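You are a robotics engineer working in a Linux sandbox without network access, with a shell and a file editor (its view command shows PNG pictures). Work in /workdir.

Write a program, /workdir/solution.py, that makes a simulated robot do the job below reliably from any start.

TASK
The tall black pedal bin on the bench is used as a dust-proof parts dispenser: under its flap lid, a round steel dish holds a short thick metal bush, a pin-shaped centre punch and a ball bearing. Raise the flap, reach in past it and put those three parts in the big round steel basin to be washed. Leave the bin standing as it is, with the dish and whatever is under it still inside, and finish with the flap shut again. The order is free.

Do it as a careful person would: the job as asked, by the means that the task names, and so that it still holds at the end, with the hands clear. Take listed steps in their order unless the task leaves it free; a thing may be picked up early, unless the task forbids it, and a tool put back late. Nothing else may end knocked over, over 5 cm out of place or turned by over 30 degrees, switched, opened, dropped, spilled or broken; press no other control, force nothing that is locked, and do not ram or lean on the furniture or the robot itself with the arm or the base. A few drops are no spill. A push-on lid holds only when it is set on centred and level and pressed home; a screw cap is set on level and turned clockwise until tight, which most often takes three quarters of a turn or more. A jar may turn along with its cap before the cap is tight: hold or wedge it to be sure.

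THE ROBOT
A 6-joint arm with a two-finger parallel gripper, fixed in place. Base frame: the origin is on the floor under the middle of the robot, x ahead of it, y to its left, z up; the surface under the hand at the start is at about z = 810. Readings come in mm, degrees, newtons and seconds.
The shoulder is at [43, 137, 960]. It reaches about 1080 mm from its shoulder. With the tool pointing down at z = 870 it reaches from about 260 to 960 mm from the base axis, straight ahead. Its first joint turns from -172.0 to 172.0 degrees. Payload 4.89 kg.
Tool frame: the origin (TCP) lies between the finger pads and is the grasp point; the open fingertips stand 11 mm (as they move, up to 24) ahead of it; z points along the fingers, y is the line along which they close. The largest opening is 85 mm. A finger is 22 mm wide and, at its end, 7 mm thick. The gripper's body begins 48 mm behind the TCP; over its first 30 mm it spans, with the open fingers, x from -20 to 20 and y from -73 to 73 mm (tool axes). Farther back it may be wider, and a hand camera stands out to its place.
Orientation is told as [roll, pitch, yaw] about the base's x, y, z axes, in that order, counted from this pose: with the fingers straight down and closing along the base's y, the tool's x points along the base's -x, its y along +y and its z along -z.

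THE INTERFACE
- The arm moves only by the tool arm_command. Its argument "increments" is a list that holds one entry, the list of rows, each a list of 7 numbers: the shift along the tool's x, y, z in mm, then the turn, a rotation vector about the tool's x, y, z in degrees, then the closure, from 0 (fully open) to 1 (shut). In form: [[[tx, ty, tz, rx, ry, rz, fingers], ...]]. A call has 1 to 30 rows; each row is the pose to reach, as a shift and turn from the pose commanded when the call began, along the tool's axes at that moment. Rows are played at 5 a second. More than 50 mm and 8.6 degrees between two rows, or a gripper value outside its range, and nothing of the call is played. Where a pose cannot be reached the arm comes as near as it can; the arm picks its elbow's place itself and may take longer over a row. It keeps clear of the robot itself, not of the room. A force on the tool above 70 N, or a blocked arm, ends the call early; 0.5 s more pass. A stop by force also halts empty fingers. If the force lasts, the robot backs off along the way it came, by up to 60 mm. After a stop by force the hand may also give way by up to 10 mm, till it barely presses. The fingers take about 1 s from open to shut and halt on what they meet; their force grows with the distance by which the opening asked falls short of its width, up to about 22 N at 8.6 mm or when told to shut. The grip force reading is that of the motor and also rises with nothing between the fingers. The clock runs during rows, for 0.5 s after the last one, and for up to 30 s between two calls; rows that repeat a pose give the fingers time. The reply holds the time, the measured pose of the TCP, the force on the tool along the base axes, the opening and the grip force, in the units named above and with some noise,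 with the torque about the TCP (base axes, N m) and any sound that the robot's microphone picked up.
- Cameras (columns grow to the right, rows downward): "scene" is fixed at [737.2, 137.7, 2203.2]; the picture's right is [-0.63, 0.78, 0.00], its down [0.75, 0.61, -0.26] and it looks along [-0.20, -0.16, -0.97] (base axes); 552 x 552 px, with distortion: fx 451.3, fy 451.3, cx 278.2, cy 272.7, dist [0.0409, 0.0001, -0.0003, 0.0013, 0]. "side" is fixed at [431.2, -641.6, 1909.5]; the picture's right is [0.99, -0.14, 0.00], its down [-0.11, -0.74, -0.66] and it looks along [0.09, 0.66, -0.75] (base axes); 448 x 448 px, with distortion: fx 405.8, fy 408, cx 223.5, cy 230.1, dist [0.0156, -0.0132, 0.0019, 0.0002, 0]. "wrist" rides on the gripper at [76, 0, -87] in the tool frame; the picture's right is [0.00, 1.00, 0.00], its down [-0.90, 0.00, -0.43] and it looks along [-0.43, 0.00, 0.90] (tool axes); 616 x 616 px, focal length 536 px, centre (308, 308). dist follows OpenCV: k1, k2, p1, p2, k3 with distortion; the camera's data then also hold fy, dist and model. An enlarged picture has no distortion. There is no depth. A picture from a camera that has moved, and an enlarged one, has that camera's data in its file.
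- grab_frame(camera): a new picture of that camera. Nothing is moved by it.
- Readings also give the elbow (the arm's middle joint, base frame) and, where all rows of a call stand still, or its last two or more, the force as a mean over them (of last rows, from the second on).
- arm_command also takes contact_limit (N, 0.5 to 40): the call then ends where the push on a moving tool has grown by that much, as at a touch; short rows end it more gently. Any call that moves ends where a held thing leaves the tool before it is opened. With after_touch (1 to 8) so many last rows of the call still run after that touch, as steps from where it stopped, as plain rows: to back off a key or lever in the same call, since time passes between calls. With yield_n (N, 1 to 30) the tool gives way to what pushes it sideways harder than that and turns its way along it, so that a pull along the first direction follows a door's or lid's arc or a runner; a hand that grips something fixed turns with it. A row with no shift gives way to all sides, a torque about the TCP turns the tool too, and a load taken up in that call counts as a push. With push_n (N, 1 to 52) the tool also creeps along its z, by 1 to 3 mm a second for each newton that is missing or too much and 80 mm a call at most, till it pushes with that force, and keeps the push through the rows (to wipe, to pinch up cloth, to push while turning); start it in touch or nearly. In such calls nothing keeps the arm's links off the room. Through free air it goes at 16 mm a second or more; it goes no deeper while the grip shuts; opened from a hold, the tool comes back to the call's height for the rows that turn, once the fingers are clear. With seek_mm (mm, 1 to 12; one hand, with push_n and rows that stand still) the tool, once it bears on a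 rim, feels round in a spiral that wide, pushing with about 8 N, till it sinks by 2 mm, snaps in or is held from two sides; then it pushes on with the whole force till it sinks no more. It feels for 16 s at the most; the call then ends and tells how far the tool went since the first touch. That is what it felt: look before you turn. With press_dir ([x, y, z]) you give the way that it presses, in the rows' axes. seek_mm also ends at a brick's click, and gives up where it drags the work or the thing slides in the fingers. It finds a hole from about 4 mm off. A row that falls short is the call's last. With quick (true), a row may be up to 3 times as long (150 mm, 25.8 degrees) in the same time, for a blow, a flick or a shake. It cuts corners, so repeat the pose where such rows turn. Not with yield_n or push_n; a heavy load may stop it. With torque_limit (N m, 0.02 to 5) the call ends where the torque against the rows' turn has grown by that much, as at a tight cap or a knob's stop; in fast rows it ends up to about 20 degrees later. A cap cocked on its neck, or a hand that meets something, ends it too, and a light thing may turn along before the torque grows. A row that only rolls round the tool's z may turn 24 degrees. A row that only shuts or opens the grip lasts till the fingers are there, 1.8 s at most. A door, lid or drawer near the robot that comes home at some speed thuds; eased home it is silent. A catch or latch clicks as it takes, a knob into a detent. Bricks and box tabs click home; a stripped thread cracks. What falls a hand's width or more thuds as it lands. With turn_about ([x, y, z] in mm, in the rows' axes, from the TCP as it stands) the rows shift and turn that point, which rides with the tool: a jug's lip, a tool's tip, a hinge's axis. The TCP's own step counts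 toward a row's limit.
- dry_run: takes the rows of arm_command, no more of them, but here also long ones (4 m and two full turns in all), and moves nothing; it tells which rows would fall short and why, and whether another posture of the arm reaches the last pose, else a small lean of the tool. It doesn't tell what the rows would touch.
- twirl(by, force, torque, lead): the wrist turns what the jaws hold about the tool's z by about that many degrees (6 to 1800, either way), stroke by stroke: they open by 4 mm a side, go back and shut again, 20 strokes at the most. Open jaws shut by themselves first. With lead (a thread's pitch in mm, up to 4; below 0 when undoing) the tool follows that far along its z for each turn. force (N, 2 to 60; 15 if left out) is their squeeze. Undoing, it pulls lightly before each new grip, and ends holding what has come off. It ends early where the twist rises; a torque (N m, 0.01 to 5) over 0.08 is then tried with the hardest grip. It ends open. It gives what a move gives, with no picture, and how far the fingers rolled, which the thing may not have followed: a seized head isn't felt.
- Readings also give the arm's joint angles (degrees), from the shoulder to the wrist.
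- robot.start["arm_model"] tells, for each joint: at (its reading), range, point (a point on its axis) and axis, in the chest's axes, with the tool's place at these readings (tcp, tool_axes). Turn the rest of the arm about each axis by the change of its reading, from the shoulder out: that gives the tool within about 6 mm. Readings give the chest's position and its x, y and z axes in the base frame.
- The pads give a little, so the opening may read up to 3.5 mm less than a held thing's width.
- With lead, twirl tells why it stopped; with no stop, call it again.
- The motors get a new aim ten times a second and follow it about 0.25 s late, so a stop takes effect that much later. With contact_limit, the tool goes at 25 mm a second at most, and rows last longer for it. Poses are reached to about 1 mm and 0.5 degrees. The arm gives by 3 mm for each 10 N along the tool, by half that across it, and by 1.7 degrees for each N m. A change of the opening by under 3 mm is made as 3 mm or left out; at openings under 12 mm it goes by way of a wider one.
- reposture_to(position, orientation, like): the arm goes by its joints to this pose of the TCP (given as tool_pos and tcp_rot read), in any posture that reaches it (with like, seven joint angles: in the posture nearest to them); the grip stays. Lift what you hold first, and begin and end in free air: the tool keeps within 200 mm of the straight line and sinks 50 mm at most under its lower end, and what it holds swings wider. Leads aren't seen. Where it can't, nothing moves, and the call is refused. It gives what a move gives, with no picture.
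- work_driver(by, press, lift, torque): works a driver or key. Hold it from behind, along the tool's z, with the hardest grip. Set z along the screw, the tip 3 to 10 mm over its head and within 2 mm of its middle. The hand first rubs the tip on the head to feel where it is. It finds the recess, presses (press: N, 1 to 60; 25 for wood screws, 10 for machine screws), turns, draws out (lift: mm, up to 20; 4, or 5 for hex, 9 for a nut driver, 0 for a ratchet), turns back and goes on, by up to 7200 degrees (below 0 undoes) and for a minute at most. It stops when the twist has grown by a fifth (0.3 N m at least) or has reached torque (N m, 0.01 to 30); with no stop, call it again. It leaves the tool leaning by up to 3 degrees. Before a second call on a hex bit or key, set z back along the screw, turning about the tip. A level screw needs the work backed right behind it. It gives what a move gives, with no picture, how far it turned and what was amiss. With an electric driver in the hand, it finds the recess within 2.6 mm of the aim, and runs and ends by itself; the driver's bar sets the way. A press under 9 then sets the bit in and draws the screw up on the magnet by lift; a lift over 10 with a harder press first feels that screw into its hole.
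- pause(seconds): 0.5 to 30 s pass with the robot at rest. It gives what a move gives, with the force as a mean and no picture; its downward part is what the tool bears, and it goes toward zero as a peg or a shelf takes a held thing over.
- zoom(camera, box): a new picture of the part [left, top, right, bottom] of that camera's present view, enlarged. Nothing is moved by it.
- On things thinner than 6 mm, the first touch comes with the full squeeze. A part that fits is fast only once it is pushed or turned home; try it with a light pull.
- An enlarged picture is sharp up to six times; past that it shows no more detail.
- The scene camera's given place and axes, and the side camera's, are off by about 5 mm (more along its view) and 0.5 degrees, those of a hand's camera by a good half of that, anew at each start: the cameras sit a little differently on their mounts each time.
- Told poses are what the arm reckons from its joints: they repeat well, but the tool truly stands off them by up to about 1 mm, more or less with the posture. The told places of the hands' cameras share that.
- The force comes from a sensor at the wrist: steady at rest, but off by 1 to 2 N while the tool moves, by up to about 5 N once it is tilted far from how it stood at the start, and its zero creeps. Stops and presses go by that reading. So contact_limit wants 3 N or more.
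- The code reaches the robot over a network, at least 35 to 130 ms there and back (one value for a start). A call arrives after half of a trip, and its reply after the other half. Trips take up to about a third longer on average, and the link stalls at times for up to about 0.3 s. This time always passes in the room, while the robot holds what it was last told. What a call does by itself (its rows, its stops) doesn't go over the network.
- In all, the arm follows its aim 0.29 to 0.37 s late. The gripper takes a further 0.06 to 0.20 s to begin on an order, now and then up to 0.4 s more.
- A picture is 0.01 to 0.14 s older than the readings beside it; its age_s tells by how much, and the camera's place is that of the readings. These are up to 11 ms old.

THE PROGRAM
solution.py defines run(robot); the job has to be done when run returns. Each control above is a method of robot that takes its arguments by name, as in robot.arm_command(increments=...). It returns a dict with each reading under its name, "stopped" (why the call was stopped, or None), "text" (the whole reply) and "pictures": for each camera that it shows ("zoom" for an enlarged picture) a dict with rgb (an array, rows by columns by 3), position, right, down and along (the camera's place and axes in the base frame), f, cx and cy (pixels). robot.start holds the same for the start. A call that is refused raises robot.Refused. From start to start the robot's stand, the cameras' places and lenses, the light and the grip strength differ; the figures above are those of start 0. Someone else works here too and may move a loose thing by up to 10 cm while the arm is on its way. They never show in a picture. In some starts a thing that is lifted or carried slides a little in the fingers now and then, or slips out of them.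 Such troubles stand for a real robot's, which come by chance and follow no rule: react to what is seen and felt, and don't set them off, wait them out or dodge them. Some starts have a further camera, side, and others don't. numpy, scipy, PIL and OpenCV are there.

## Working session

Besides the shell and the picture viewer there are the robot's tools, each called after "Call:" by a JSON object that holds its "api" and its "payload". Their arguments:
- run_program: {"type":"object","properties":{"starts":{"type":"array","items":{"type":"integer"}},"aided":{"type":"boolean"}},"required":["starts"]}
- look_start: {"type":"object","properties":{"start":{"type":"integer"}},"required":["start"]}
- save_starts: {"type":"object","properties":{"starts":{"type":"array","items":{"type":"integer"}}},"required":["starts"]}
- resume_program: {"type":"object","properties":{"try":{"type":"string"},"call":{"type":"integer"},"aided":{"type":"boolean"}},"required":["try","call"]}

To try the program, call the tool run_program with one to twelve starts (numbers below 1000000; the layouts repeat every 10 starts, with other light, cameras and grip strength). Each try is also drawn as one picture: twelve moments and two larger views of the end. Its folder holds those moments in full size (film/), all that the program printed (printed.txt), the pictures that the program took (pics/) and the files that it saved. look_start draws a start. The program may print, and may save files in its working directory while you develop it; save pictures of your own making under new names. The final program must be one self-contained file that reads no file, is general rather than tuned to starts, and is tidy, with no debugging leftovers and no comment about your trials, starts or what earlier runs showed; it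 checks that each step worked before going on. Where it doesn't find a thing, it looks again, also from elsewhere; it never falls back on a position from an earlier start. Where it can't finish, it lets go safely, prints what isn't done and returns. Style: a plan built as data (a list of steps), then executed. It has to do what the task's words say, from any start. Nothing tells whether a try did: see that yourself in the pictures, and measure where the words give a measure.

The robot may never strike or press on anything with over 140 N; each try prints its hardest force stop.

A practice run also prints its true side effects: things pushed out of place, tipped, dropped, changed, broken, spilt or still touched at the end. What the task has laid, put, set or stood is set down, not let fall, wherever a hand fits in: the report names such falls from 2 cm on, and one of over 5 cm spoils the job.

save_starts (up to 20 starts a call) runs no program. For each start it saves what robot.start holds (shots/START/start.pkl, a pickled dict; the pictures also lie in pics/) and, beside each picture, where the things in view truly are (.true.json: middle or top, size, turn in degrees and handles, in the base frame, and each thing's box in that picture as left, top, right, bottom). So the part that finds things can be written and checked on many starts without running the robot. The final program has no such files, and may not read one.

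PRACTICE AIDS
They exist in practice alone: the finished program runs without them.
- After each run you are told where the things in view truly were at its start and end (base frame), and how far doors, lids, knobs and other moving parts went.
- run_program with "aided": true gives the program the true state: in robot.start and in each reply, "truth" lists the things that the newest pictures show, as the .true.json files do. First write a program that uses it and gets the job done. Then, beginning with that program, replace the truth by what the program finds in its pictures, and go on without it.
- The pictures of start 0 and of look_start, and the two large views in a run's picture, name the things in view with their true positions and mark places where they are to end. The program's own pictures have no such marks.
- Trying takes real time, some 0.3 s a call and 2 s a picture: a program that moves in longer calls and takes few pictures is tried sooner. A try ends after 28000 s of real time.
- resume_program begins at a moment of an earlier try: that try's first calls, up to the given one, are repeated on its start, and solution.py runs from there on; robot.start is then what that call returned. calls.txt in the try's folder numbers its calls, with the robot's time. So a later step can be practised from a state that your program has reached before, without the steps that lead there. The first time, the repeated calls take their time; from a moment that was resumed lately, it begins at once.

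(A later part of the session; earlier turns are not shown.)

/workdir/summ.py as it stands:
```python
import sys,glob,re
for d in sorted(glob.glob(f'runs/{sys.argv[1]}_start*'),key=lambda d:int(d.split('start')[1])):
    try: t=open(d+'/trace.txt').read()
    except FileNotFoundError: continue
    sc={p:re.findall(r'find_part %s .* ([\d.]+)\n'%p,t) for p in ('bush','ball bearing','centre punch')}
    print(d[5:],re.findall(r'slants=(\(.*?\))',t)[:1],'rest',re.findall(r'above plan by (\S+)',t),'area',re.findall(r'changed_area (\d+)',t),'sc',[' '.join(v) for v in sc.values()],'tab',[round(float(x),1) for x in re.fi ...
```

Call:
{"api": "run_program", "payload": {"starts": [25,29,30,31,32,33,34,35,36,37,38,39]}}

```text
start 25: the program ran to its end; ended at 301 s after 153 calls; force stops 0; side effects: none; picture: runs/018_start25/film.png
truly, at the start (base frame, mm): pedal bin lid middle [430.0, -359.0, 1173.0], turned to -0.0 degrees (shut 0.0, open 94.0); steel basin middle [783.0, 212.0, 904.0], turned -90.0 degrees; parts brush middle [786.0, 132.0, 914.0], turned -106.0 degrees; float bowl middle [725.0, 167.0, 856.0], turned -70.0 degrees; carburettor middle [747.0, 265.0, 892.0], turned 0.0 degrees; choke lever middle [779.0, 288.0, 918.0], turned to -0.0 degrees (shut 0.0, open 60.0)
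truly, at the end (base frame, mm): pedal bin lid middle [430.0, -359.0, 1173.0], turned to -0.0 degrees (shut 0.0, open 94.0); swing arm bush middle [878.0, 180.0, 890.0], turned -26.0 degrees; steel basin middle [783.0, 212.0, 904.0], turned -90.0 degrees; centre punch middle [824.0, 285.0, 868.0], turned -139.0 degrees; ball bearing middle [876.0, 255.0, 877.0], turned 143.0 degrees
truly, parts that move: pedal bin lid turns from 0 (shut) to 94 (open) degrees: -0 at the start, -0 to 94 on the way, -0 at the end; choke lever turns from 0 (shut) to 60 (open) degrees: -0 at the start, -0 to -0 on the way, -0 at the end; pedal turns from 0 (shut) to 6 (open) degrees: -0 at the start, -0 to -0 on the way, -0 at the end; pliers arm turns from 0 (shut) to 30 (open) degrees: 0 at the start, 0 to 0 on the way, 0 at the end
The three parts are in the basin and the flap is shut.

start 29: the program ran to its end; ended at 295 s after 146 calls; force stops 0; side effects: none; picture: runs/018_start29/film.png
truly, at the start (base frame, mm): pedal bin lid middle [523.0, 15.0, 1173.0], turned to -0.0 degrees (shut 0.0, open 94.0); steel basin middle [369.0, 668.0, 904.0], turned -45.0 degrees; pedal bin middle [523.0, 14.0, 982.0], turned -135.0 degrees; pedal middle [417.0, 120.0, 849.0], turned to -0.0 degrees (shut 0.0, open 6.0)
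truly, at the end (base frame, mm): pedal bin lid middle [523.0, 15.0, 1173.0], turned to -0.0 degrees (shut 0.0, open 94.0); swing arm bush middle [459.0, 696.0, 888.0], turned 31.0 degrees; steel basin middle [368.0, 668.0, 904.0], turned -45.0 degrees; centre punch middle [354.0, 756.0, 870.0], turned -94.0 degrees; ball bearing middle [417.0, 761.0, 878.0], turned -173.0 degrees
truly, parts that move: pedal bin lid turns from 0 (shut) to 94 (open) degrees: -0 at the start, -0 to 94 on the way, -0 at the end; pedal turns from 0 (shut) to 6 (open) degrees: -0 at the start, -0 to -0 on the way, -0 at the end; choke lever turns from 0 (shut) to 60 (open) degrees: -0 at the start, -0 to -0 on the way, -0 at the end; pliers arm turns from 0 (shut) to 30 (open) degrees: 0 at the start, 0 to 0 on the way, 0 at the end
The three parts are in the basin and the flap is shut.

start 30: the program ran to its end; ended at 283 s after 147 calls; force stops 0; side effects: none; picture: runs/018_start30/film.png
truly, at the start (base frame, mm): pedal bin lid middle [480.0, -309.0, 1173.0], turned to -0.0 degrees (shut 0.0, open 94.0); steel basin middle [833.0, 262.0, 904.0], turned -90.0 degrees
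truly, at the end (base frame, mm): pedal bin lid middle [480.0, -309.0, 1173.0], turned to -0.0 degrees (shut 0.0, open 94.0); swing arm bush middle [915.0, 220.0, 888.0], turned -21.0 degrees; steel basin middle [833.0, 262.0, 904.0], turned -90.0 degrees; centre punch middle [919.0, 272.0, 875.0], turned -136.0 degrees; ball bearing middle [903.0, 337.0, 873.0], turned 171.0 degrees
truly, parts that move: pedal bin lid turns from 0 (shut) to 94 (open) degrees: -0 at the start, -0 to 94 on the way, -0 at the end; choke lever turns from 0 (shut) to 60 (open) degrees: -0 at the start, -0 to -0 on the way, -0 at the end; pedal turns from 0 (shut) to 6 (open) degrees: -0 at the start, -0 to -0 on the way, -0 at the end; pliers arm turns from 0 (shut) to 30 (open) degrees: 0 at the start, 0 to 0 on the way, 0 at the end
The three parts are in the basin and the flap is shut.

start 31: the program ran to its end; ended at 305 s after 163 calls; force stops 0; side effects: none; picture: runs/018_start31/film.png
truly, at the start (base frame, mm): pedal bin lid middle [523.0, 15.0, 1173.0], turned to -0.0 degrees (shut 0.0, open 94.0); steel basin middle [369.0, 668.0, 904.0], turned -45.0 degrees; pedal bin middle [523.0, 14.0, 982.0], turned -135.0 degrees; pedal middle [417.0, 120.0, 849.0], turned to -0.0 degrees (shut 0.0, open 6.0)
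truly, at the end (base frame, mm): pedal bin lid middle [523.0, 15.0, 1173.0], turned to -0.0 degrees (shut 0.0, open 94.0); swing arm bush middle [459.0, 695.0, 888.0], turned 31.0 degrees; steel basin middle [368.0, 668.0, 904.0], turned -45.0 degrees; centre punch middle [355.0, 757.0, 870.0], turned -94.0 degrees; ball bearing middle [420.0, 758.0, 878.0], turned -175.0 degrees
truly, parts that move: pedal bin lid turns from 0 (shut) to 94 (open) degrees: -0 at the start, -0 to 94 on the way, -0 at the end; pedal turns from 0 (shut) to 6 (open) degrees: -0 at the start, -0 to -0 on the way, -0 at the end; choke lever turns from 0 (shut) to 60 (open) degrees: -0 at the start, -0 to -0 on the way, -0 at the end; pliers arm turns from 0 (shut) to 30 (open) degrees: 0 at the start, 0 to 0 on the way, 0 at the end
The three parts are in the basin and the flap is shut.

start 32: the program ran to its end; ended at 287 s after 156 calls; force stops 0; side effects: none; picture: runs/018_start32/film.png
truly, at the start (base frame, mm): pedal bin lid middle [430.0, -359.0, 1173.0], turned to -0.0 degrees (shut 0.0, open 94.0); steel basin middle [783.0, 212.0, 904.0], turned -90.0 degrees; parts brush middle [786.0, 132.0, 914.0], turned -106.0 degrees; float bowl middle [725.0, 167.0, 856.0], turned -70.0 degrees; carburettor middle [747.0, 265.0, 892.0], turned 0.0 degrees; choke lever middle [779.0, 288.0, 918.0], turned to -0.0 degrees (shut 0.0, open 60.0)
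truly, at the end (base frame, mm): pedal bin lid middle [430.0, -359.0, 1173.0], turned to -0.0 degrees (shut 0.0, open 94.0); swing arm bush middle [879.0, 179.0, 890.0], turned -23.0 degrees; steel basin middle [783.0, 212.0, 904.0], turned -90.0 degrees; centre punch middle [828.0, 287.0, 868.0], turned -139.0 degrees; ball bearing middle [878.0, 254.0, 877.0], turned 143.0 degrees
truly, parts that move: pedal bin lid turns from 0 (shut) to 94 (open) degrees: -0 at the start, -0 to 94 on the way, -0 at the end; choke lever turns from 0 (shut) to 60 (open) degrees: -0 at the start, -0 to -0 on the way, -0 at the end; pedal turns from 0 (shut) to 6 (open) degrees: -0 at the start, -0 to -0 on the way, -0 at the end
The three parts are in the basin and the flap is shut.

start 33: the program ran to its end; ended at 296 s after 156 calls; force stops 0; side effects: none; picture: runs/018_start33/film.png
truly, at the start (base frame, mm): pedal bin lid middle [480.0, -309.0, 1173.0], turned to -0.0 degrees (shut 0.0, open 94.0); steel basin middle [833.0, 262.0, 904.0], turned -90.0 degrees
truly, at the end (base frame, mm): pedal bin lid middle [480.0, -309.0, 1173.0], turned to -0.0 degrees (shut 0.0, open 94.0); swing arm bush middle [915.0, 221.0, 888.0], turned -19.0 degrees; steel basin middle [833.0, 262.0, 904.0], turned -90.0 degrees; centre punch middle [891.0, 331.0, 871.0], turned -136.0 degrees; ball bearing middle [932.0, 290.0, 878.0], turned 147.0 degrees
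truly, parts that move: pedal bin lid turns from 0 (shut) to 94 (open) degrees: -0 at the start, -0 to 94 on the way, -0 at the end; choke lever turns from 0 (shut) to 60 (open) degrees: -0 at the start, -0 to -0 on the way, -0 at the end; pedal turns from 0 (shut) to 6 (open) degrees: -0 at the start, -0 to -0 on the way, -0 at the end; pliers arm turns from 0 (shut) to 30 (open) degrees: 0 at the start, 0 to 0 on the way, 0 at the end
The three parts are in the basin and the flap is shut.

start 34: the program ran to its end; ended at 301 s after 165 calls; force stops 0; side effects: none; picture: runs/018_start34/film.png
truly, at the start (base frame, mm): pedal bin lid middle [523.0, 15.0, 1173.0], turned to -0.0 degrees (shut 0.0, open 94.0); steel basin middle [369.0, 668.0, 904.0], turned -45.0 degrees; pedal bin middle [523.0, 14.0, 982.0], turned -135.0 degrees; pedal middle [417.0, 120.0, 849.0], turned to -0.0 degrees (shut 0.0, open 6.0)
truly, at the end (base frame, mm): pedal bin lid middle [523.0, 15.0, 1173.0], turned to -0.0 degrees (shut 0.0, open 94.0); swing arm bush middle [458.0, 696.0, 888.0], turned 22.0 degrees; steel basin middle [368.0, 668.0, 904.0], turned -45.0 degrees; centre punch middle [355.0, 755.0, 870.0], turned -93.0 degrees; ball bearing middle [417.0, 762.0, 878.0], turned -173.0 degrees
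truly, parts that move: pedal bin lid turns from 0 (shut) to 94 (open) degrees: -0 at the start, -0 to 94 on the way, -0 at the end; pedal turns from 0 (shut) to 6 (open) degrees: -0 at the start, -0 to -0 on the way, -0 at the end; choke lever turns from 0 (shut) to 60 (open) degrees: -0 at the start, -0 to -0 on the way, -0 at the end; pliers arm turns from 0 (shut) to 30 (open) degrees: 0 at the start, 0 to 0 on the way, 0 at the end
find the bin: there is no free place to look from
The three parts are in the basin and the flap is shut.

start 35: the program ran to its end; ended at 292 s after 152 calls; force stops 0; side effects: none; picture: runs/018_start35/film.png
truly, at the start (base frame, mm): pedal bin lid middle [430.0, -359.0, 1173.0], turned to -0.0 degrees (shut 0.0, open 94.0); steel basin middle [783.0, 212.0, 904.0], turned -90.0 degrees; parts brush middle [786.0, 132.0, 914.0], turned -106.0 degrees; float bowl middle [725.0, 167.0, 856.0], turned -70.0 degrees; carburettor middle [747.0, 265.0, 892.0], turned 0.0 degrees; choke lever middle [779.0, 288.0, 918.0], turned to -0.0 degrees (shut 0.0, open 60.0)
truly, at the end (base frame, mm): pedal bin lid middle [430.0, -359.0, 1173.0], turned to -0.0 degrees (shut 0.0, open 94.0); swing arm bush middle [870.0, 161.0, 889.0], turned -27.0 degrees; steel basin middle [783.0, 212.0, 904.0], turned -90.0 degrees; centre punch middle [837.0, 284.0, 870.0], turned -139.0 degrees; ball bearing middle [889.0, 235.0, 879.0], turned 143.0 degrees
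truly, parts that move: pedal bin lid turns from 0 (shut) to 94 (open) degrees: -0 at the start, -0 to 94 on the way, -0 at the end; choke lever turns from 0 (shut) to 60 (open) degrees: -0 at the start, -0 to -0 on the way, -0 at the end; pedal turns from 0 (shut) to 6 (open) degrees: -0 at the start, -0 to -0 on the way, -0 at the end; pliers arm turns from 0 (shut) to 30 (open) degrees: 0 at the start, 0 to 0 on the way, 0 at the end
The three parts are in the basin and the flap is shut.

start 36: the program ran to its end; ended at 294 s after 153 calls; force stops 0; side effects: none; picture: runs/018_start36/film.png
truly, at the start (base frame, mm): pedal bin lid middle [480.0, -309.0, 1173.0], turned to -0.0 degrees (shut 0.0, open 94.0); steel basin middle [833.0, 262.0, 904.0], turned -90.0 degrees
truly, at the end (base frame, mm): pedal bin lid middle [480.0, -309.0, 1173.0], turned to -0.0 degrees (shut 0.0, open 94.0); swing arm bush middle [916.0, 216.0, 888.0], turned -17.0 degrees; steel basin middle [833.0, 262.0, 904.0], turned -90.0 degrees; centre punch middle [923.0, 256.0, 876.0], turned -161.0 degrees; ball bearing middle [911.0, 320.0, 874.0], turned 147.0 degrees
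truly, parts that move: pedal bin lid turns from 0 (shut) to 94 (open) degrees: -0 at the start, -0 to 94 on the way, -0 at the end; choke lever turns from 0 (shut) to 60 (open) degrees: -0 at the start, -0 to -0 on the way, -0 at the end; pedal turns from 0 (shut) to 6 (open) degrees: -0 at the start, -0 to -0 on the way, -0 at the end; pliers arm turns from 0 (shut) to 30 (open) degrees: 0 at the start, 0 to 0 on the way, 0 at the end
The three parts are in the basin and the flap is shut.

start 37: the program ran to its end; ended at 304 s after 156 calls; force stops 0; side effects: none; picture: runs/018_start37/film.png
truly, at the start (base frame, mm): pedal bin lid middle [523.0, 15.0, 1173.0], turned to -0.0 degrees (shut 0.0, open 94.0); steel basin middle [369.0, 668.0, 904.0], turned -45.0 degrees; pedal bin middle [523.0, 14.0, 982.0], turned -135.0 degrees; pedal middle [417.0, 120.0, 849.0], turned to -0.0 degrees (shut 0.0, open 6.0)
truly, at the end (base frame, mm): pedal bin lid middle [523.0, 15.0, 1173.0], turned to -0.0 degrees (shut 0.0, open 94.0); swing arm bush middle [459.0, 698.0, 889.0], turned 32.0 degrees; steel basin middle [368.0, 668.0, 904.0], turned -45.0 degrees; centre punch middle [359.0, 758.0, 870.0], turned -93.0 degrees; ball bearing middle [421.0, 761.0, 878.0], turned -174.0 degrees
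truly, parts that move: pedal bin lid turns from 0 (shut) to 94 (open) degrees: -0 at the start, -0 to 94 on the way, -0 at the end; pedal turns from 0 (shut) to 6 (open) degrees: -0 at the start, -0 to -0 on the way, -0 at the end; choke lever turns from 0 (shut) to 60 (open) degrees: -0 at the start, -0 to -0 on the way, -0 at the end; pliers arm turns from 0 (shut) to 30 (open) degrees: 0 at the start, 0 to 0 on the way, 0 at the end
The three parts are in the basin and the flap is shut.

start 38: the program ran to its end; ended at 294 s after 154 calls; force stops 0; side effects: none; picture: runs/018_start38/film.png
truly, at the start (base frame, mm): pedal bin lid middle [430.0, -359.0, 1173.0], turned to -0.0 degrees (shut 0.0, open 94.0); steel basin middle [783.0, 212.0, 904.0], turned -90.0 degrees; parts brush middle [786.0, 132.0, 914.0], turned -106.0 degrees; float bowl middle [725.0, 167.0, 856.0], turned -70.0 degrees; carburettor middle [747.0, 265.0, 892.0], turned 0.0 degrees; choke lever middle [779.0, 288.0, 918.0], turned to -0.0 degrees (shut 0.0, open 60.0)
truly, at the end (base frame, mm): pedal bin lid middle [430.0, -359.0, 1173.0], turned to -0.0 degrees (shut 0.0, open 94.0); swing arm bush middle [876.0, 178.0, 890.0], turned -19.0 degrees; steel basin middle [783.0, 212.0, 904.0], turned -90.0 degrees; centre punch middle [827.0, 283.0, 868.0], turned -140.0 degrees; ball bearing middle [877.0, 252.0, 877.0], turned 145.0 degrees
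truly, parts that move: pedal bin lid turns from 0 (shut) to 94 (open) degrees: -0 at the start, -0 to 94 on the way, -0 at the end; choke lever turns from 0 (shut) to 60 (open) degrees: -0 at the start, -0 to -0 on the way, -0 at the end; pedal turns from 0 (shut) to 6 (open) degrees: -0 at the start, -0 to -0 on the way, -0 at the end; pliers arm turns from 0 (shut) to 30 (open) degrees: 0 at the start, 0 to 0 on the way, 0 at the end
The three parts are in the basin and the flap is shut.

start 39: the program ran to its end; ended at 295 s after 161 calls; force stops 0; side effects: none; picture: runs/018_start39/film.png
truly, at the start (base frame, mm): pedal bin lid middle [523.0, 15.0, 1173.0], turned to -0.0 degrees (shut 0.0, open 94.0); steel basin middle [369.0, 668.0, 904.0], turned -45.0 degrees; pedal bin middle [523.0, 14.0, 982.0], turned -135.0 degrees; pedal middle [417.0, 120.0, 849.0], turned to -0.0 degrees (shut 0.0, open 6.0)
truly, at the end (base frame, mm): pedal bin lid middle [523.0, 15.0, 1173.0], turned to -0.0 degrees (shut 0.0, open 94.0); swing arm bush middle [458.0, 695.0, 888.0], turned 41.0 degrees; steel basin middle [368.0, 668.0, 904.0], turned -45.0 degrees; centre punch middle [355.0, 755.0, 870.0], turned -94.0 degrees; ball bearing middle [418.0, 761.0, 878.0], turned -175.0 degrees
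truly, parts that move: pedal bin lid turns from 0 (shut) to 94 (open) degrees: -0 at the start, -0 to 94 on the way, -0 at the end; pedal turns from 0 (shut) to 6 (open) degrees: -0 at the start, -0 to -0 on the way, -0 at the end; choke lever turns from 0 (shut) to 60 (open) degrees: -0 at the start, -0 to -0 on the way, -0 at the end; pliers arm turns from 0 (shut) to 30 (open) degrees: 0 at the start, 0 to 0 on the way, 0 at the end
The three parts are in the basin and the flap is shut.
```

```bash
cd /workdir && cat runs/018_start34/trace.txt | head -80; python summ.py 018
```

```text
fingers 1.3 [495.1, 18.9, 1340.6] F [0.3, 0.2, -0.3] w 85.2 [-15, -3, 63, 60, 90, -15] None 
try_travel 10.4 [325.3, 587.0, 1260.3] F [0.4, 0.0, -0.1] w 85.2 [54, 24, 43, 67, 90, -7] None True
    find_basin Basin(floor=array([377.4, 672.6, 850. ]), axes=array([[ 0.5, -0.9, -0.1],       [ 0.9,  0.5, -0.1],       [ 0.2, -0.1,  1. ]])) 1.6s
fingers 10.4 [325.3, 587.0, 1260.3] F [0.4, 0.0, -0.1] w 85.2 [54, 24, 43, 67, 90, -7] None 
try_travel 20.5 [528.7, -12.7, 1360.0] F [-0.9, -0.7, -0.5] w 85.2 [-30, 6, 49, 42, 68, 55] None True
    find_flap None 0.2s
fingers 20.5 [528.7, -12.7, 1360.0] F [-0.9, -0.7, -0.5] w 85.2 [-30, 6, 49, 42, 68, 55] None 
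!!! find the bin: there is no free place to look from
fingers 20.5 [528.7, -12.7, 1360.0] F [-0.9, -0.7, -0.5] w 85.2 [-30, 6, 49, 42, 68, 55] None 
try_travel 24.1 [529.2, -7.2, 1359.8] F [-1.1, -0.8, -0.5] w 85.2 [-29, 6, 50, 42, 68, 56] None True
    find_flap [ 519.9   16.1 1158.3] 0.2s
fingers 24.1 [529.2, -7.2, 1359.8] F [-1.1, -0.8, -0.5] w 85.2 [-29, 6, 50, 42, 68, 56] None 
try_travel 30.6 [519.1, 46.9, 1357.3] F [1.0, 0.6, -0.8] w 85.2 [2, 3, 58, 60, 115, -90] None True
    find_flap [ 525.7   13.2 1157.9] 0.2s
    calibrate (array([ 522.8,   14.6, 1158.1]), array([0., 0., 0.])) 0.1s
    find_front [-0.7  0.7  0. ] 0.0s
fingers 32.7 [519.2, 46.7, 1357.3] F [1.0, 0.7, -0.8] w 37.6 [2, 3, 58, 60, 115, -90] None 
try_travel 40.3 [358.8, 112.4, 1158.5] F [-1.0, 0.9, 0.0] w 37.6 [24, -14, 158, 233, 129, -90] None True
choose_tab_grip 40.3 [358.8, 112.4, 1158.5] F [-1.0, 0.9, 0.0] w 37.6 [24, -14, 158, 233, 129, -90] None TabGrip(side=1, slants=(30, 35, 35))
reach_tab 42.4 [390.9, 103.8, 1158.0] F [-0.8, 1.0, 0.3] w 37.6 [16, -13, 156, 233, 120, -90] None 
touch 45.7 [391.4, 104.4, 1147.2] F [-1.0, 0.6, 1.0] w 37.6 [16, -10, 157, 238, 121, -90] stopped in row 3: the force on the tool  True
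feel_tab 45.7 [391.4, 104.4, 1147.2] F [-1.0, 0.6, 1.0] w 37.6 [16, -10, 157, 238, 121, -90] stopped in row 3: the force on the tool  1162.0
fingers 48.3 [390.9, 103.7, 1161.6] F [-0.5, 0.8, -0.1] w 13.6 [16, -13, 156, 233, 120, -90] None 
fingers 56.8 [600.1, -105.6, 1439.7] F [-0.8, -0.3, 0.2] w 37.6 [-41, 11, 37, 49, 55, -86] None 
leave_tab 57.9 [585.8, -120.5, 1468.6] F [-0.8, 0.3, -0.1] w 37.6 [-43, 16, 24, 38, 55, -88] None 
fingers 59.6 [585.8, -120.4, 1468.5] F [-1.1, 0.0, 0.1] w 85.2 [-43, 16, 23, 38, 55, -88] None 
try_travel 64.8 [488.4, 48.8, 1223.7] F [0.5, 0.3, 0.1] w 85.2 [-12, -10, 87, 77, 90, 33] None True
fingers 64.8 [488.4, 48.8, 1223.7] F [0.5, 0.3, 0.1] w 85.2 [-12, -10, 87, 77, 90, 33] None 
try_travel 70.5 [550.8, 54.7, 1224.5] F [0.4, 0.9, 0.0] w 85.2 [-9, -1, 79, 78, 90, 116] None True
fingers 70.5 [550.8, 54.7, 1224.5] F [0.4, 0.9, 0.0] w 85.2 [-9, -1, 79, 78, 90, 116] None 
try_travel 76.5 [482.8, -14.2, 1223.7] F [0.9, 0.3, -0.1] w 85.2 [-20, -11, 88, 77, 90, -56] None True
    find_dish [ 522.9   14.  1045.3] 5.7s
    find_dish [ 521.9   14.3 1045.4] 5.3s
    find_dish [ 523.4   14.6 1045. ] 4.0s
    calibrate (array([ 522.8,   14.7, 1159.8]), array([ 522.6,   14.5, 1046.7])) 0.6s
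    find_part bush [ 544.1   -6.5 1066.7] [0.0, 0.0, 1.0] 0.63
    find_part ball bearing [ 490.6   11.  1053.7] [0.0, 0.0, 1.0] 0.69
    find_part centre punch [ 545.6   34.  1053.9] [0.69, -0.72, 0.0] 0.43
choose_grasp 76.5 [482.8, -14.2, 1223.7] F [0.9, 0.3, -0.1] w 85.2 [-20, -11, 88, 77, 90, -56] None (array([ 544.1,   -6.5, 1086.8]), 140, 60.5)
fingers 87.0 [482.7, -14.1, 1223.8] F [0.7, 0.4, 0.0] w 60.4 [-20, -11, 88, 77, 90, -56] None 
try_travel 91.2 [544.3, -6.4, 1227.6] F [0.5, 0.4, -0.1] w 60.4 [-17, -2, 80, 78, 90, 23] None True
    find_dish [ 522.7   14.5 1046.7] 0.1s
    find_part bush [ 543.7   -6.5 1066.7] [0.0, 0.0, 1.0] 0.7
fingers 102.8 [543.5, -6.5, 1086.8] F [0.6, 0.2, 0.1] w 47.6 [-17, -3, 102, 98, 90, 23] None 
pick 106.2 [544.3, -6.2, 1227.2] F [0.3, 0.2, -1.5] w 47.6 [-17, -2, 80, 78, 90, 23] None 
try_travel 112.6 [325.8, 587.3, 1259.7] F [0.7, 0.1, -1.4] w 47.2 [54, 24, 44, 67, 90, -8] None True
    find_basin Basin(floor=array([375.2, 674.1, 852.5]), axes=array([[ 0.5, -0.9, -0.1],       [ 0.9,  0.5, -0.1],       [ 0.2, -0.1,  1. ]])) 3.4s
try_travel 119.4 [434.5, 673.8, 1077.8] F [-0.2, 0.2, -0.8] w 47.2 [52, 33, 60, 102, 92, 15] None True
touch 130.5 [456.0, 693.8, 908.5] F [0.2, 0.1, 0.4] w 47.2 [51, 42, 70, 122, 91, 14] stopped in row 3: the force on the tool  True
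   REST bush above plan by 2.7 w 47.2
fingers 131.8 [456.0, 693.8, 908.5] F [0.0, 0.1, 0.6] w 56.4 [51, 42, 70, 122, 91, 14] None 
set_down 135.6 [433.6, 674.3, 1078.5] F [0.0, 0.5, 0.2] w 56.4 [52, 33, 60, 102, 92, 15] None 
put_in_basin 135.6 [433.6, 674.3, 1078.5] F [0.0, 0.5, 0.2] w 56.4 [52, 33, 60, 102, 92, 15] None [ 64. -64.  20.]
fingers 137.1 [433.6, 674.3, 1078.5] F [-0.1, 0.3, 0.2] w 85.2 [52, 33, 60, 102, 92, 15] None 
try_travel 140.2 [325.5, 587.0, 1260.0] F [0.3, 0.2, 0.3] w 85.2 [54, 24, 43, 66, 90, -7] None True
    find_basin Basin(floor=array([374.8, 674.2, 852.4]), axes=array([[ 0.5, -0.9, -0.1],       [ 0.9,  0.5, -0.1],       [ 0.2, -0.1,  1. ]])) 3.3s
    changed_area 2849 0.0s
choose_grasp 140.2 [325.5, 587.0, 1260.0] F [0.3, 0.2, 0.3] w 85.2 [54, 24, 43, 66, 90, -7] None (array([ 490.6,   11. , 1071.4]), 10, 56.5)
fingers 143.6 [325.6, 587.0, 1260.0] F [0.3, 0.4, 0.3] w 56.4 [54, 24, 43, 66, 90, -7] None 
try_travel 151.6 [490.7, 11.3, 1227.0] F [0.3, 0.8, 0.2] w 56.4 [-16, -10, 86, 77, 90, 154] None True
    find_dish [ 522.6   14.4 1046.7] 0.1s
    find_part ball bearing [ 491.1   10.9 1053.7] [0.0, 0.0, 1.0] 0.75
fingers 161.2 [490.8, 10.9, 1071.5] F [0.0, 0.2, 0.3] w 43.2 [-17, -11, 110, 100, 90, 153] None 
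pick 164.8 [491.1, 11.2, 1226.8] F [0.2, 0.3, -1.2] w 43.2 [-17, -10, 86, 76, 90, 153] None 
try_travel 174.2 [325.1, 587.0, 1260.0] F [0.7, 0.2, -0.8] w 43.2 [54, 23, 44, 67, 90, -7] None True
    find_basin Basin(floor=array([375. , 674.3, 852.5]), axes=array([[ 0.5, -0.9, -0.1],       [ 0.9,  0.5, -0.1],       [ 0.2, -0.1,  1. ]])) 2.4s
try_travel 178.4 [393.3, 739.2, 1065.6] F [-0.3, 0.3, -0.8] w 43.2 [57, 40, 50, 99, 93, -4] None True
touch 189.7 [415.3, 760.1, 894.8] F [0.0, 0.4, -0.2] w 43.2 [56, 49, 60, 118, 92, -5] stopped in row 3: the force on the tool  True
   REST ball bearing above plan by 1.7 w 43.2
fingers 191.7 [415.3, 760.2, 894.8] F [-0.2, 0.6, 0.5] w 52.4 [56, 49, 60, 118, 92, -5] None 
set_down 195.5 [392.8, 738.8, 1066.1] F [0.0, 0.4, 0.2] w 52.0 [57, 39, 51, 100, 92, -4] None 
put_in_basin 195.5 [392.8, 738.8, 1066.1] F [0.0, 0.4, 0.2] w 52.0 [57, 39, 51, 100, 92, -4] None [100.   4.   7.]
fingers 197.2 [392.9, 738.9, 1065.5] F [0.0, 0.2, 0.1] w 85.2 [57, 39, 51, 100, 92, -4] None 
try_travel 200.3 [325.6, 587.3, 1260.6] F [0.4, 0.7, 0.0] w 85.2 [54, 24, 43, 66, 90, -8] None True
    find_basin Basin(floor=array([375. , 674.3, 851.8]), axes=array([[ 0.5, -0.9, -0.1],       [ 0.9,  0.5, -0.1],       [ 0.2, -0.1,  1. ]])) 1.5s
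    changed_area 2140 0.0s
choose_grasp 200.3 [325.6, 587.3, 1260.6] F [0.4, 0.7, 0.0] w 85.2 [54, 24, 43, 66, 90, -8] None (array([ 543.5,   36.2, 1073.9]), -46, 27.4)
fingers 203.9 [325.5, 587.3, 1260.7] F [0.4, 0.6, 0.1] w 27.6 [54, 24, 43, 66, 90, -8] None 
try_travel 209.0 [543.1, 36.4, 1227.5] F [0.6, 0.2, 0.5] w 27.6 [-12, -2, 80, 78, 90, -146] None True
    find_dish [ 522.7   14.7 1046.7] 0.1s
018_start25 ['(20, 20, 45)'] rest ['3.2', '3.8', '4.6'] area ['3924', '2092', '244'] sc ['0.62 0.59', '0.67 0.73', '0.4 0.65'] tab [1162.1, 1162.0] ref 0 [] []
018_start29 ['(30, 35, 35)'] rest ['1.6', '1.4', '0.8'] area ['2916', '2209', '259'] sc ['0.67 0.71', '0.73 0.77', '0.44 0.6'] tab [1161.3, 1161.5] ref 0 [] []
018_start30 ['(40, 40, 40)'] rest ['2.1', '2.3', '10.0'] area ['3153', '2128', '645'] sc ['0.64 0.69', '0.69 0.74', '0.45 0.67'] tab [1161.9, 1161.8] ref 0 [] []
018_start31 ['(30, 35, 35)'] rest ['1.9', '2.4', '1.2'] area ['2961', '2207', '275'] sc ['0.6 0.61', '0.66 0.73', '0.36 0.61'] tab [1162.0, 1161.9] ref 0 [] []
018_start32 ['(20, 20, 40)'] rest ['1.9', '2.5', '5.6'] area ['3894', '2160', '519'] sc ['0.59 0.6', '0.68 0.68', '0.4 0.66'] tab [1161.3, 1161.5] ref 0 [] []
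018_start33 ['(40, 40, 40)'] rest ['1.9', '1.3', '1.0'] area ['3259', '2254', '282'] sc ['0.67 0.64', '0.7 0.76', '0.45 0.63'] tab [1161.6, 1161.7] ref 0 [] []
018_start34 ['(30, 35, 35)'] rest ['2.7', '1.7', '0.8'] area ['2849', '2140', '266'] sc ['0.63 0.7', '0.69 0.75', '0.43 0.59'] tab [1162.0, 1161.9] ref 0 [] ['find the bin: there is no free place to look from']
018_start35 ['(25, 25, 40)'] rest ['6.3', '2.2', '5.2'] area ['3593', '2161', '275'] sc ['0.61 0.63', '0.63 0.7', '0.39 0.68'] tab [1161.5, 1161.8] ref 0 [] []
018_start36 ['(40, 40, 40)'] rest ['1.5', '1.3', '1.1'] area ['3187', '2084', '288'] sc ['0.7 0.74', '0.75 0.81', '0.52 0.68'] tab [1161.1, 1161.6] ref 0 [] []
018_start37 ['(30, 40, 40)'] rest ['2.4', '1.9', '6.2'] area ['3000', '2116', '284'] sc ['0.61 0.64', '0.66 0.71', '0.41 0.57'] tab [1161.9, 1162.0] ref 0 [] []
018_start38 ['(25, 25, 40)'] rest ['6.5', '2.5', '1.8'] area ['3918', '2126', '269'] sc ['0.62 0.64', '0.67 0.69', '0.4 0.66'] tab [1161.7, 1162.2] ref 0 [] []
018_start39 ['(30, 40, 40)'] rest ['2.0', '2.2', '2.3'] area ['2877', '2093', '284'] sc ['0.53 0.48', '0.58 0.68', '0.38 0.62'] tab [1162.1, 1162.1] ref 0 [] []
```

```bash
cd /workdir && cat src/a_core.py
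```

```text
"""Move a bush, a centre punch and a ball bearing from the dish in a pedal bin to a steel basin.

Lengths are in mm, angles in degrees, places in the robot's base frame.
"""
import itertools
import math
from dataclasses import dataclass, replace

import cv2
import numpy as np
from scipy import ndimage
from scipy.optimize import least_squares
from scipy.spatial.transform import Rotation

UP = np.array([0.0, 0.0, 1.0])
FLAT = np.array([1.0, 1.0, 0.0])

# The robot: its hand, the hand's camera, and the post with the sensor head beside its turret.
MAX_OPENING = 85.0
FINGER_HALF_WIDTH, FINGER_BALL = 11.0, 14.0
TIP_REACH = ([0, 14, 28, 42, 56, 70, 85], [23.8, 24.2, 23.6, 22.0, 19.7, 16.0, 10.8])
CAMERA_PLACE = np.array([76.0, 0.0, -87.0])
CAMERA_LEAN = 25.5
MOUNT_SPREAD = [2.0, 2.0, 4.0, 0.3, 0.3, 0.3]
HEAD, HEAD_RADIUS, POST_RADIUS = np.array([-62.0, -170.0, 1574.0]), 110.0, 28.0

# The bench, and the height that the arm keeps above to clear the tools and bottles on it.
BENCH_Z = 810.0
CLUTTER_Z = BENCH_Z + 160.0

# The bin. Heights count from the middle of the shut flap's edge, where the hinge and the tab lie.
FLAP_HEIGHT = 351.0
FLAP_RADIUS = 125.0
FLAP_EDGE_TOP = 5.0
FLAP_DOME = 32.0
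SHUT, OPEN = 0.0, 92.5
HINGE_BACK, HINGE_DOWN = 125.0, 2.0
TAB_OUT, TAB_HALF_WIDTH, TAB_TOP = 145.0, 35.0, 4.0
BIN_INNER_RADIUS, BIN_RIM_DOWN = 117.0, 6.0
# The fingers come to the tab over this distance and this wide open, and then close to a loose cage round it.
TAB_APPROACH, TAB_OPENING, CAGE = 35.0, 38.0, 14.0

# The dish, with heights counted from its floor, and the basin, counted from its floor too.
DISH_DOWN = 113.0
DISH_RADIUS, DISH_INNER_RADIUS, DISH_FLOOR_RADIUS, DISH_HEIGHT = 75.0, 71.0, 63.25, 28.5
BASIN_FLOOR_RADIUS, BASIN_HEIGHT, BASIN_RIBS = 122.0, 102.0, (44.0, 68.0)
# The basin's rings as radius, height, and 1 where the edge is darker on its outside or -1 where it is brighter.
BASIN_RINGS = [(212.0, 102.0, 1), (181.0, 99.0, -1), (96.5, -1.0, -1), (98.5, 1.0, 1), (171.5, 82.0, -1), (175.5, 86.0, 1)]


class Trouble(Exception):
    """A step could not be done."""


# ---------------------------------------------------------------- geometry

def unit(v):
    v = np.asarray(v, float)
    return v / np.linalg.norm(v)


def heading(degrees):
    a = math.radians(degrees)
    return np.array([math.cos(a), math.sin(a), 0.0])


def bearing_of(v):
    return math.degrees(math.atan2(v[1], v[0]))


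def turn(axis, degrees):
    return cv2.Rodrigues(unit(axis) * math.radians(degrees))[0]


def axes_from(z, x):
    """Axes as columns, with that z and an x as near as can be to the one given."""
    z = unit(z)
    x = unit(np.asarray(x, float) - np.dot(x, z) * z)
    return np.column_stack([x, np.cross(z, x), z])


def angle_between(a, b):
    return math.degrees(np.linalg.norm(cv2.Rodrigues(a.T @ b)[0]))


def tip_reach(opening):
    """How far the fingertips stand ahead of the TCP."""
    return float(np.interp(opening, *TIP_REACH))


def straight(start, end, step=40.0, swing=7.0):
    """Poses along the straight way from one pose (place, axes) to another."""
    (p0, r0), (p1, r1) = start, end
    spin = Rotation.from_matrix(r0.T @ r1).as_rotvec()
    n = max(1, math.ceil(np.linalg.norm(p1 - p0) / step), math.ceil(math.degrees(np.linalg.norm(spin)) / swing))
    return [(p0 + (p1 - p0) * k / n, r0 @ cv2.Rodrigues(spin * k / n)[0]) for k in range(1, n + 1)]


def cylinder_distance(points, centre, axis, radius, low, high):
    """Signed distance of points from a solid cylinder that spans low to high along its axis."""
    d = points - centre
    along = d @ axis
    out = np.linalg.norm(d - along[..., None] * axis, axis=-1) - radius
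    over = np.maximum(low - along, along - high)
    return np.hypot(np.maximum(out, 0), np.maximum(over, 0)) + np.minimum(np.maximum(out, over), 0)


@dataclass
class Bin:
    """The pedal bin. flap holds each angle that its flap may stand at."""
    centre: np.ndarray
    front: np.ndarray
    flap: tuple = (SHUT,)

    @property
    def axis(self):
        return np.cross(self.front, UP)

    def swung(self, pose, angle):
        """Where a pose that is fixed to the shut flap gets to with the flap at that angle."""
        hinge, r = self.centre - HINGE_BACK * self.front - HINGE_DOWN * UP, turn(self.axis, angle)
        return hinge + r @ (pose[0] - hinge), r @ pose[1]

    def distance(self, points, hollow=False):
        gaps = cylinder_distance(points, self.centre, UP, FLAP_RADIUS, -FLAP_HEIGHT, -BIN_RIM_DOWN)
        if hollow:
            d = points - self.centre
            out = np.hypot(d[..., 0], d[..., 1])
            wall, over = np.maximum(BIN_INNER_RADIUS - out, out - FLAP_RADIUS), d[..., 2] + BIN_RIM_DOWN
            gaps = np.where(over > 0, np.hypot(np.maximum(wall, 0), over), wall)
        for angle in self.flap:
            centre, axes = self.swung((self.centre, np.eye(3)), angle)
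            tab = centre + axes @ self.front * (TAB_OUT - TAB_HALF_WIDTH)
            gaps = np.min([gaps, cylinder_distance(points, centre, axes[:, 2], FLAP_RADIUS, -5.0, FLAP_DOME),
                           cylinder_distance(points, tab, axes[:, 2], TAB_HALF_WIDTH + 8, -TAB_TOP, TAB_TOP)], axis=0)
        return gaps


@dataclass
class Basin:
    """The middle of the basin's floor, and axes with z out of the floor and x away from the robot."""
    floor: np.ndarray
    axes: np.ndarray

    @property
    def normal(self):
        return self.axes[:, 2]

    @property
    def rim(self):
        return self.floor + BASIN_HEIGHT * self.normal

    def distance(self, points):
        return cylinder_distance(points, self.floor, self.normal, BASIN_RINGS[0][0] + 5, 0.0, BASIN_HEIGHT + 30)


# ---------------------------------------------------------------- the arm

class Kinematics:
    """The arm's joints, as robot.start tells them: a turret, three parallel joints and two more at the wrist."""

    def __init__(self, start):
        model = start["arm_model"]
        self.used = [i for i, a in enumerate(model["axis"]) if np.linalg.norm(a) > 0.5]
        chest, origin = np.array(start["chest axes"], float).T, np.array(start["chest position"], float)
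        self.home = np.array(model["at"], float)[self.used]
        self.low, self.high = np.array(model["range"], float)[self.used].T
        self.points = p = np.array(model["point"], float)[self.used] @ chest.T + origin
        self.axes = a = np.array([unit(chest @ np.array(model["axis"][i])) for i in self.used])
        self.tcp = chest @ np.array(model["tcp"], float) + origin
        self.tool = Rotation.from_matrix(chest @ np.array(model["tool_axes"], float).T).as_matrix()
        self.hand = float((self.tcp - p[4]) @ self.tool[:, 2])
        wrist = self.tcp - self.hand * self.tool[:, 2]
        self.sideways = float((wrist - p[0]) @ a[1])
        self.knuckle = float((p[3] - wrist) @ a[4])
        self.upper, self.fore = (float(np.linalg.norm(np.cross(p[i + 1] - p[i], a[1]))) for i in (1, 2))
        self.zero = self.home - self.angles((self.tcp, self.tool))

    def chain(self, joints):
        """For each row of joint angles: the TCP's place and axes, a point on each joint's axis, and those axes."""
        angles = np.radians(np.atleast_2d(joints) - self.home)
        r, t, points, axes = np.tile(np.eye(3), (len(angles), 1, 1)), np.zeros((len(angles), 3)), [], []
        for point, axis, angle in zip(self.points, self.axes, angles.T):
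            points.append(r @ point + t)
            axes.append(r @ axis)
            k = np.cross(np.eye(3), axis)
            r = r @ (np.eye(3) + np.sin(angle)[:, None, None] * k + (1 - np.cos(angle))[:, None, None] * (k @ k))
            t = points[-1] - r @ point
        return r @ self.tcp + t, r @ self.tool, points, axes

    def poses(self, joints):
        return list(zip(*self.chain(joints)[:2]))

    def angles(self, pose):
        """The six angles of the elbow-up posture, each up to a constant, or None."""
        x, y, z = pose[1].T
        wrist = pose[0] - self.hand * z - self.points[0]
        out = math.hypot(wrist[0], wrist[1])
        if out < abs(self.sideways) + 1:
            return None
        turret = bearing_of(wrist) - math.degrees(math.asin(self.sideways / out))
        ahead, left = heading(turret), heading(turret + 90)
        if abs(z @ left) > 0.999:
            return None
        pin = unit(np.cross(left, z))
        end = wrist + self.knuckle * pin
        bend = ((end @ ahead) ** 2 + end[2] ** 2 - self.upper ** 2 - self.fore ** 2) / (2 * self.upper * self.fore)
        if abs(bend) > 1:
            return None
        elbow = math.acos(bend)
        shoulder = math.atan2(end @ ahead, end[2]) - math.atan2(self.fore * math.sin(elbow), self.upper + self.fore * bend)
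        rest = [shoulder, elbow, shoulder + elbow - math.atan2(pin @ ahead, pin[2]), math.acos(z @ left),
                -math.atan2(pin @ y, pin @ x)]
        return np.array([turret, *np.degrees(rest)])

    def spare(self, joints):
        """How many degrees are left to the nearest joint limit, stretched elbow or singular wrist."""
        elbow, wrist = joints[..., 2], joints[..., 4]
        return np.min([(joints - self.low).min(-1), (self.high - joints).min(-1), (elbow - 10) / 2,
                       wrist - 15, 160 - wrist], axis=0)

    def solve(self, pose):
        """Joint angles for a pose, or None where the arm cannot take it."""
        angles = self.angles(pose)
        if angles is None:
            return None
        middle = (self.low + self.high) / 2
        joints = (angles + self.zero - middle + 180) % 360 - 180 + middle
        return joints if self.spare(joints) > 2 else None

    def follow(self, poses):
        """Joint angles along a path of poses, or None where the arm cannot follow it."""
        track = []
        for pose in poses:
            joints = self.solve(pose)
            if joints is None or (track and np.abs(joints - track[-1]).max() > 60):
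                return None
            track.append(joints)
        return track

    def balls(self, joints, opening):
        """Centres (for each row of joint angles) and radii of balls that cover the hand and the links."""
        p, r, points, axes = self.chain(joints)
        hand, radii = hand_balls(opening)
        centres, radii = [p[:, None] + hand @ r.transpose(0, 2, 1)], [radii]
        wrist = p - self.hand * r[:, :, 2]
        elbow = points[2] + ((points[1] - points[2]) * axes[1]).sum(1, keepdims=True) * axes[1]
        for a, b, radius, count in [(wrist - 15 * r[:, :, 2], p - 165 * r[:, :, 2], 48, 3),
                                    (points[4] + 15 * axes[4], wrist, 52, 3), (points[3] + 15 * axes[3], points[4], 52, 4),
                                    (points[2], points[3], 52, 8), (elbow, points[2], 70, 2)]:
            centres.append(a[:, None] + (b - a)[:, None] * np.linspace(0, 1, count)[:, None])
            radii.append(np.full(count, radius))
        return np.concatenate(centres, axis=1), np.concatenate(radii)

    def own_room(self, joints):
        """Roughly how far the arm keeps from the robot's own post and head."""
        centres, radii = self.balls(joints, MAX_OPENING)
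        post = cylinder_distance(centres, HEAD, UP, POST_RADIUS, -HEAD[2], 0.0)
        return (np.minimum(post, np.linalg.norm(centres - HEAD, axis=-1) - HEAD_RADIUS) - radii).min(-1)


def hand_balls(opening):
    """Centres (tool frame) and radii of balls that cover the hand and its camera."""
    side, tip = opening / 2, tip_reach(opening)
    balls = [(0, 0, -55, 28), (0, 0, -100, 42), (0, 0, -135, 42), (86, 0, -95, 20), (-40, 0, -90, 22)]
    for s in (-1, 1):
        balls += [(0, s * (side + 4), tip - 10, FINGER_BALL - 2), (0, s * (side + 8), tip - 28, FINGER_BALL),
                  (0, s * (side + 16), tip - 46, 18), (0, s * (side / 2 + 36), -46, 18), (0, s * 56, -68, 18)]
    balls = np.array(balls, float)
    return balls[:, :3], balls[:, 3]


def ways(kin, start, goal, room):
    """Yields safe ways from start to goal, as joint angles a row's step apart, bent away from what room(joints) tells of."""
    def curve(bends, count):
        t = np.linspace(0, 1, count)[:, None]
        return start + (goal - start) * t + np.sin(np.pi * t * [1, 2, 3]) @ bends.reshape(3, 6)

    def wanted(measure, gap):
        first, last = measure(np.array([start, goal]))
        return np.minimum(gap, np.minimum(first + np.linspace(0, 300, 30), last + np.linspace(300, 0, 30)))

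    def cost(bends):
        track = curve(bends, 30)
        return np.r_[np.maximum(from_things - room(track), 0), np.maximum(from_robot - kin.own_room(track), 0),
                     5 * np.maximum(2.5 - kin.spare(track), 0), 0.25 * bends]

    rng, from_things = np.random.default_rng(0), wanted(room, 45.0)
    for attempt in range(8):
        from_robot = wanted(kin.own_room, 30.0 + 10 * attempt)
        bends = np.r_[rng.normal(0, 12, 6) * (attempt > 0), np.zeros(12)]
        if np.abs(cost(bends)).max() > 3:
            bends = least_squares(cost, bends, x_scale=10.0, max_nfev=25, ftol=1e-2).x
        track = curve(bends, 240)
        gaps = room(track)
        if gaps.min() > min(18.0, gaps[0] - 2, gaps[-1] - 2) and kin.spare(track[8:-8]).min() > 0:
            p, r, _, _ = kin.chain(track)
            swing = np.degrees(Rotation.from_matrix(r[1:] @ r[:-1].transpose(0, 2, 1)).magnitude())
            rows = np.r_[0, np.cumsum(np.maximum(np.linalg.norm(np.diff(p, axis=0), axis=1) / 38, swing / 7) + 1e-9)]
            marks = np.linspace(0, rows[-1], math.ceil(rows[-1]) + 1)[1:]
            yield np.column_stack([np.interp(marks, rows, column) for column in track.T])


class Arm:
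    """The robot's controls, in poses of the base frame."""

    def __init__(self, robot):
        self.robot = robot
        self.kin = Kinematics(robot.start)
        self.closure = 0.0
        self.read(robot.start)

    def read(self, reply):
        self.reply = reply
        self.place = np.array(reply["tool_pos"], float)
        self.axes = Rotation.from_euler("xyz", reply["tcp_rot"], degrees=True).as_matrix() @ np.diag([-1.0, 1.0, -1.0])
        self.joints = np.array(reply["joint angles"], float)[self.kin.used]
        self.opening = float(reply["width"])
        self.halted = reply["stopped"] or ("out of reach" if "out of reach" in reply["text"] else None)

    @property
    def pose(self):
        return self.place, self.axes

    def rows(self, poses):
        """The poses as shifts and turns from the present one. The turns run on past half a turn without a jump."""
        rows, last = [], np.zeros(3)
        for place, axes in poses:
            spin = Rotation.from_matrix(self.axes.T @ axes).as_rotvec(degrees=True)
            last = spin - 360 * unit(spin) if np.linalg.norm(spin - last) > 180 else spin
            rows.append([*(self.axes.T @ (place - self.place)), *last, self.closure])
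        return [np.round(rows, 3).tolist()]

    def can_play(self, poses):
        thinned = poses[::-math.ceil(len(poses) / 30)][::-1]
        return "fall short" not in self.robot.dry_run(increments=self.rows(thinned))["text"]

    def play(self, poses, **options):
        """Go through the poses, five a second. Returns whether the arm got through them all."""
        for first in range(0, len(poses), 30):
            self.read(self.robot.arm_command(increments=self.rows(poses[first:first + 30]), **options))
            if self.halted:
                return False
        return True

    def line(self, place, axes=None, step=40.0, **options):
        return self.play(straight(self.pose, (place, self.axes if axes is None else axes), step), **options)

    def settle(self, pose):
        """Take up what is left between the measured pose and the one wanted."""
        for _ in range(2):
            if np.linalg.norm(pose[0] - self.place) > 0.8 or angle_between(pose[1], self.axes) > 0.4:
                self.line(*pose)

    def touch(self, place, axes):
        """Creep toward a place. Returns whether something firm stopped the hand short of it."""
        for attempt in range(5):
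            before = self.place
            if self.line(place, axes, step=2.0, contact_limit=3.0):
                return False
            if attempt and np.linalg.norm(self.place - before) < 1.5:
                break
        return True

    def fingers(self, opening):
        before, self.closure = self.closure, float(np.clip(1 - opening / MAX_OPENING, 0, 1))
        if self.closure != before:
            self.play([self.pose] * 2)
```

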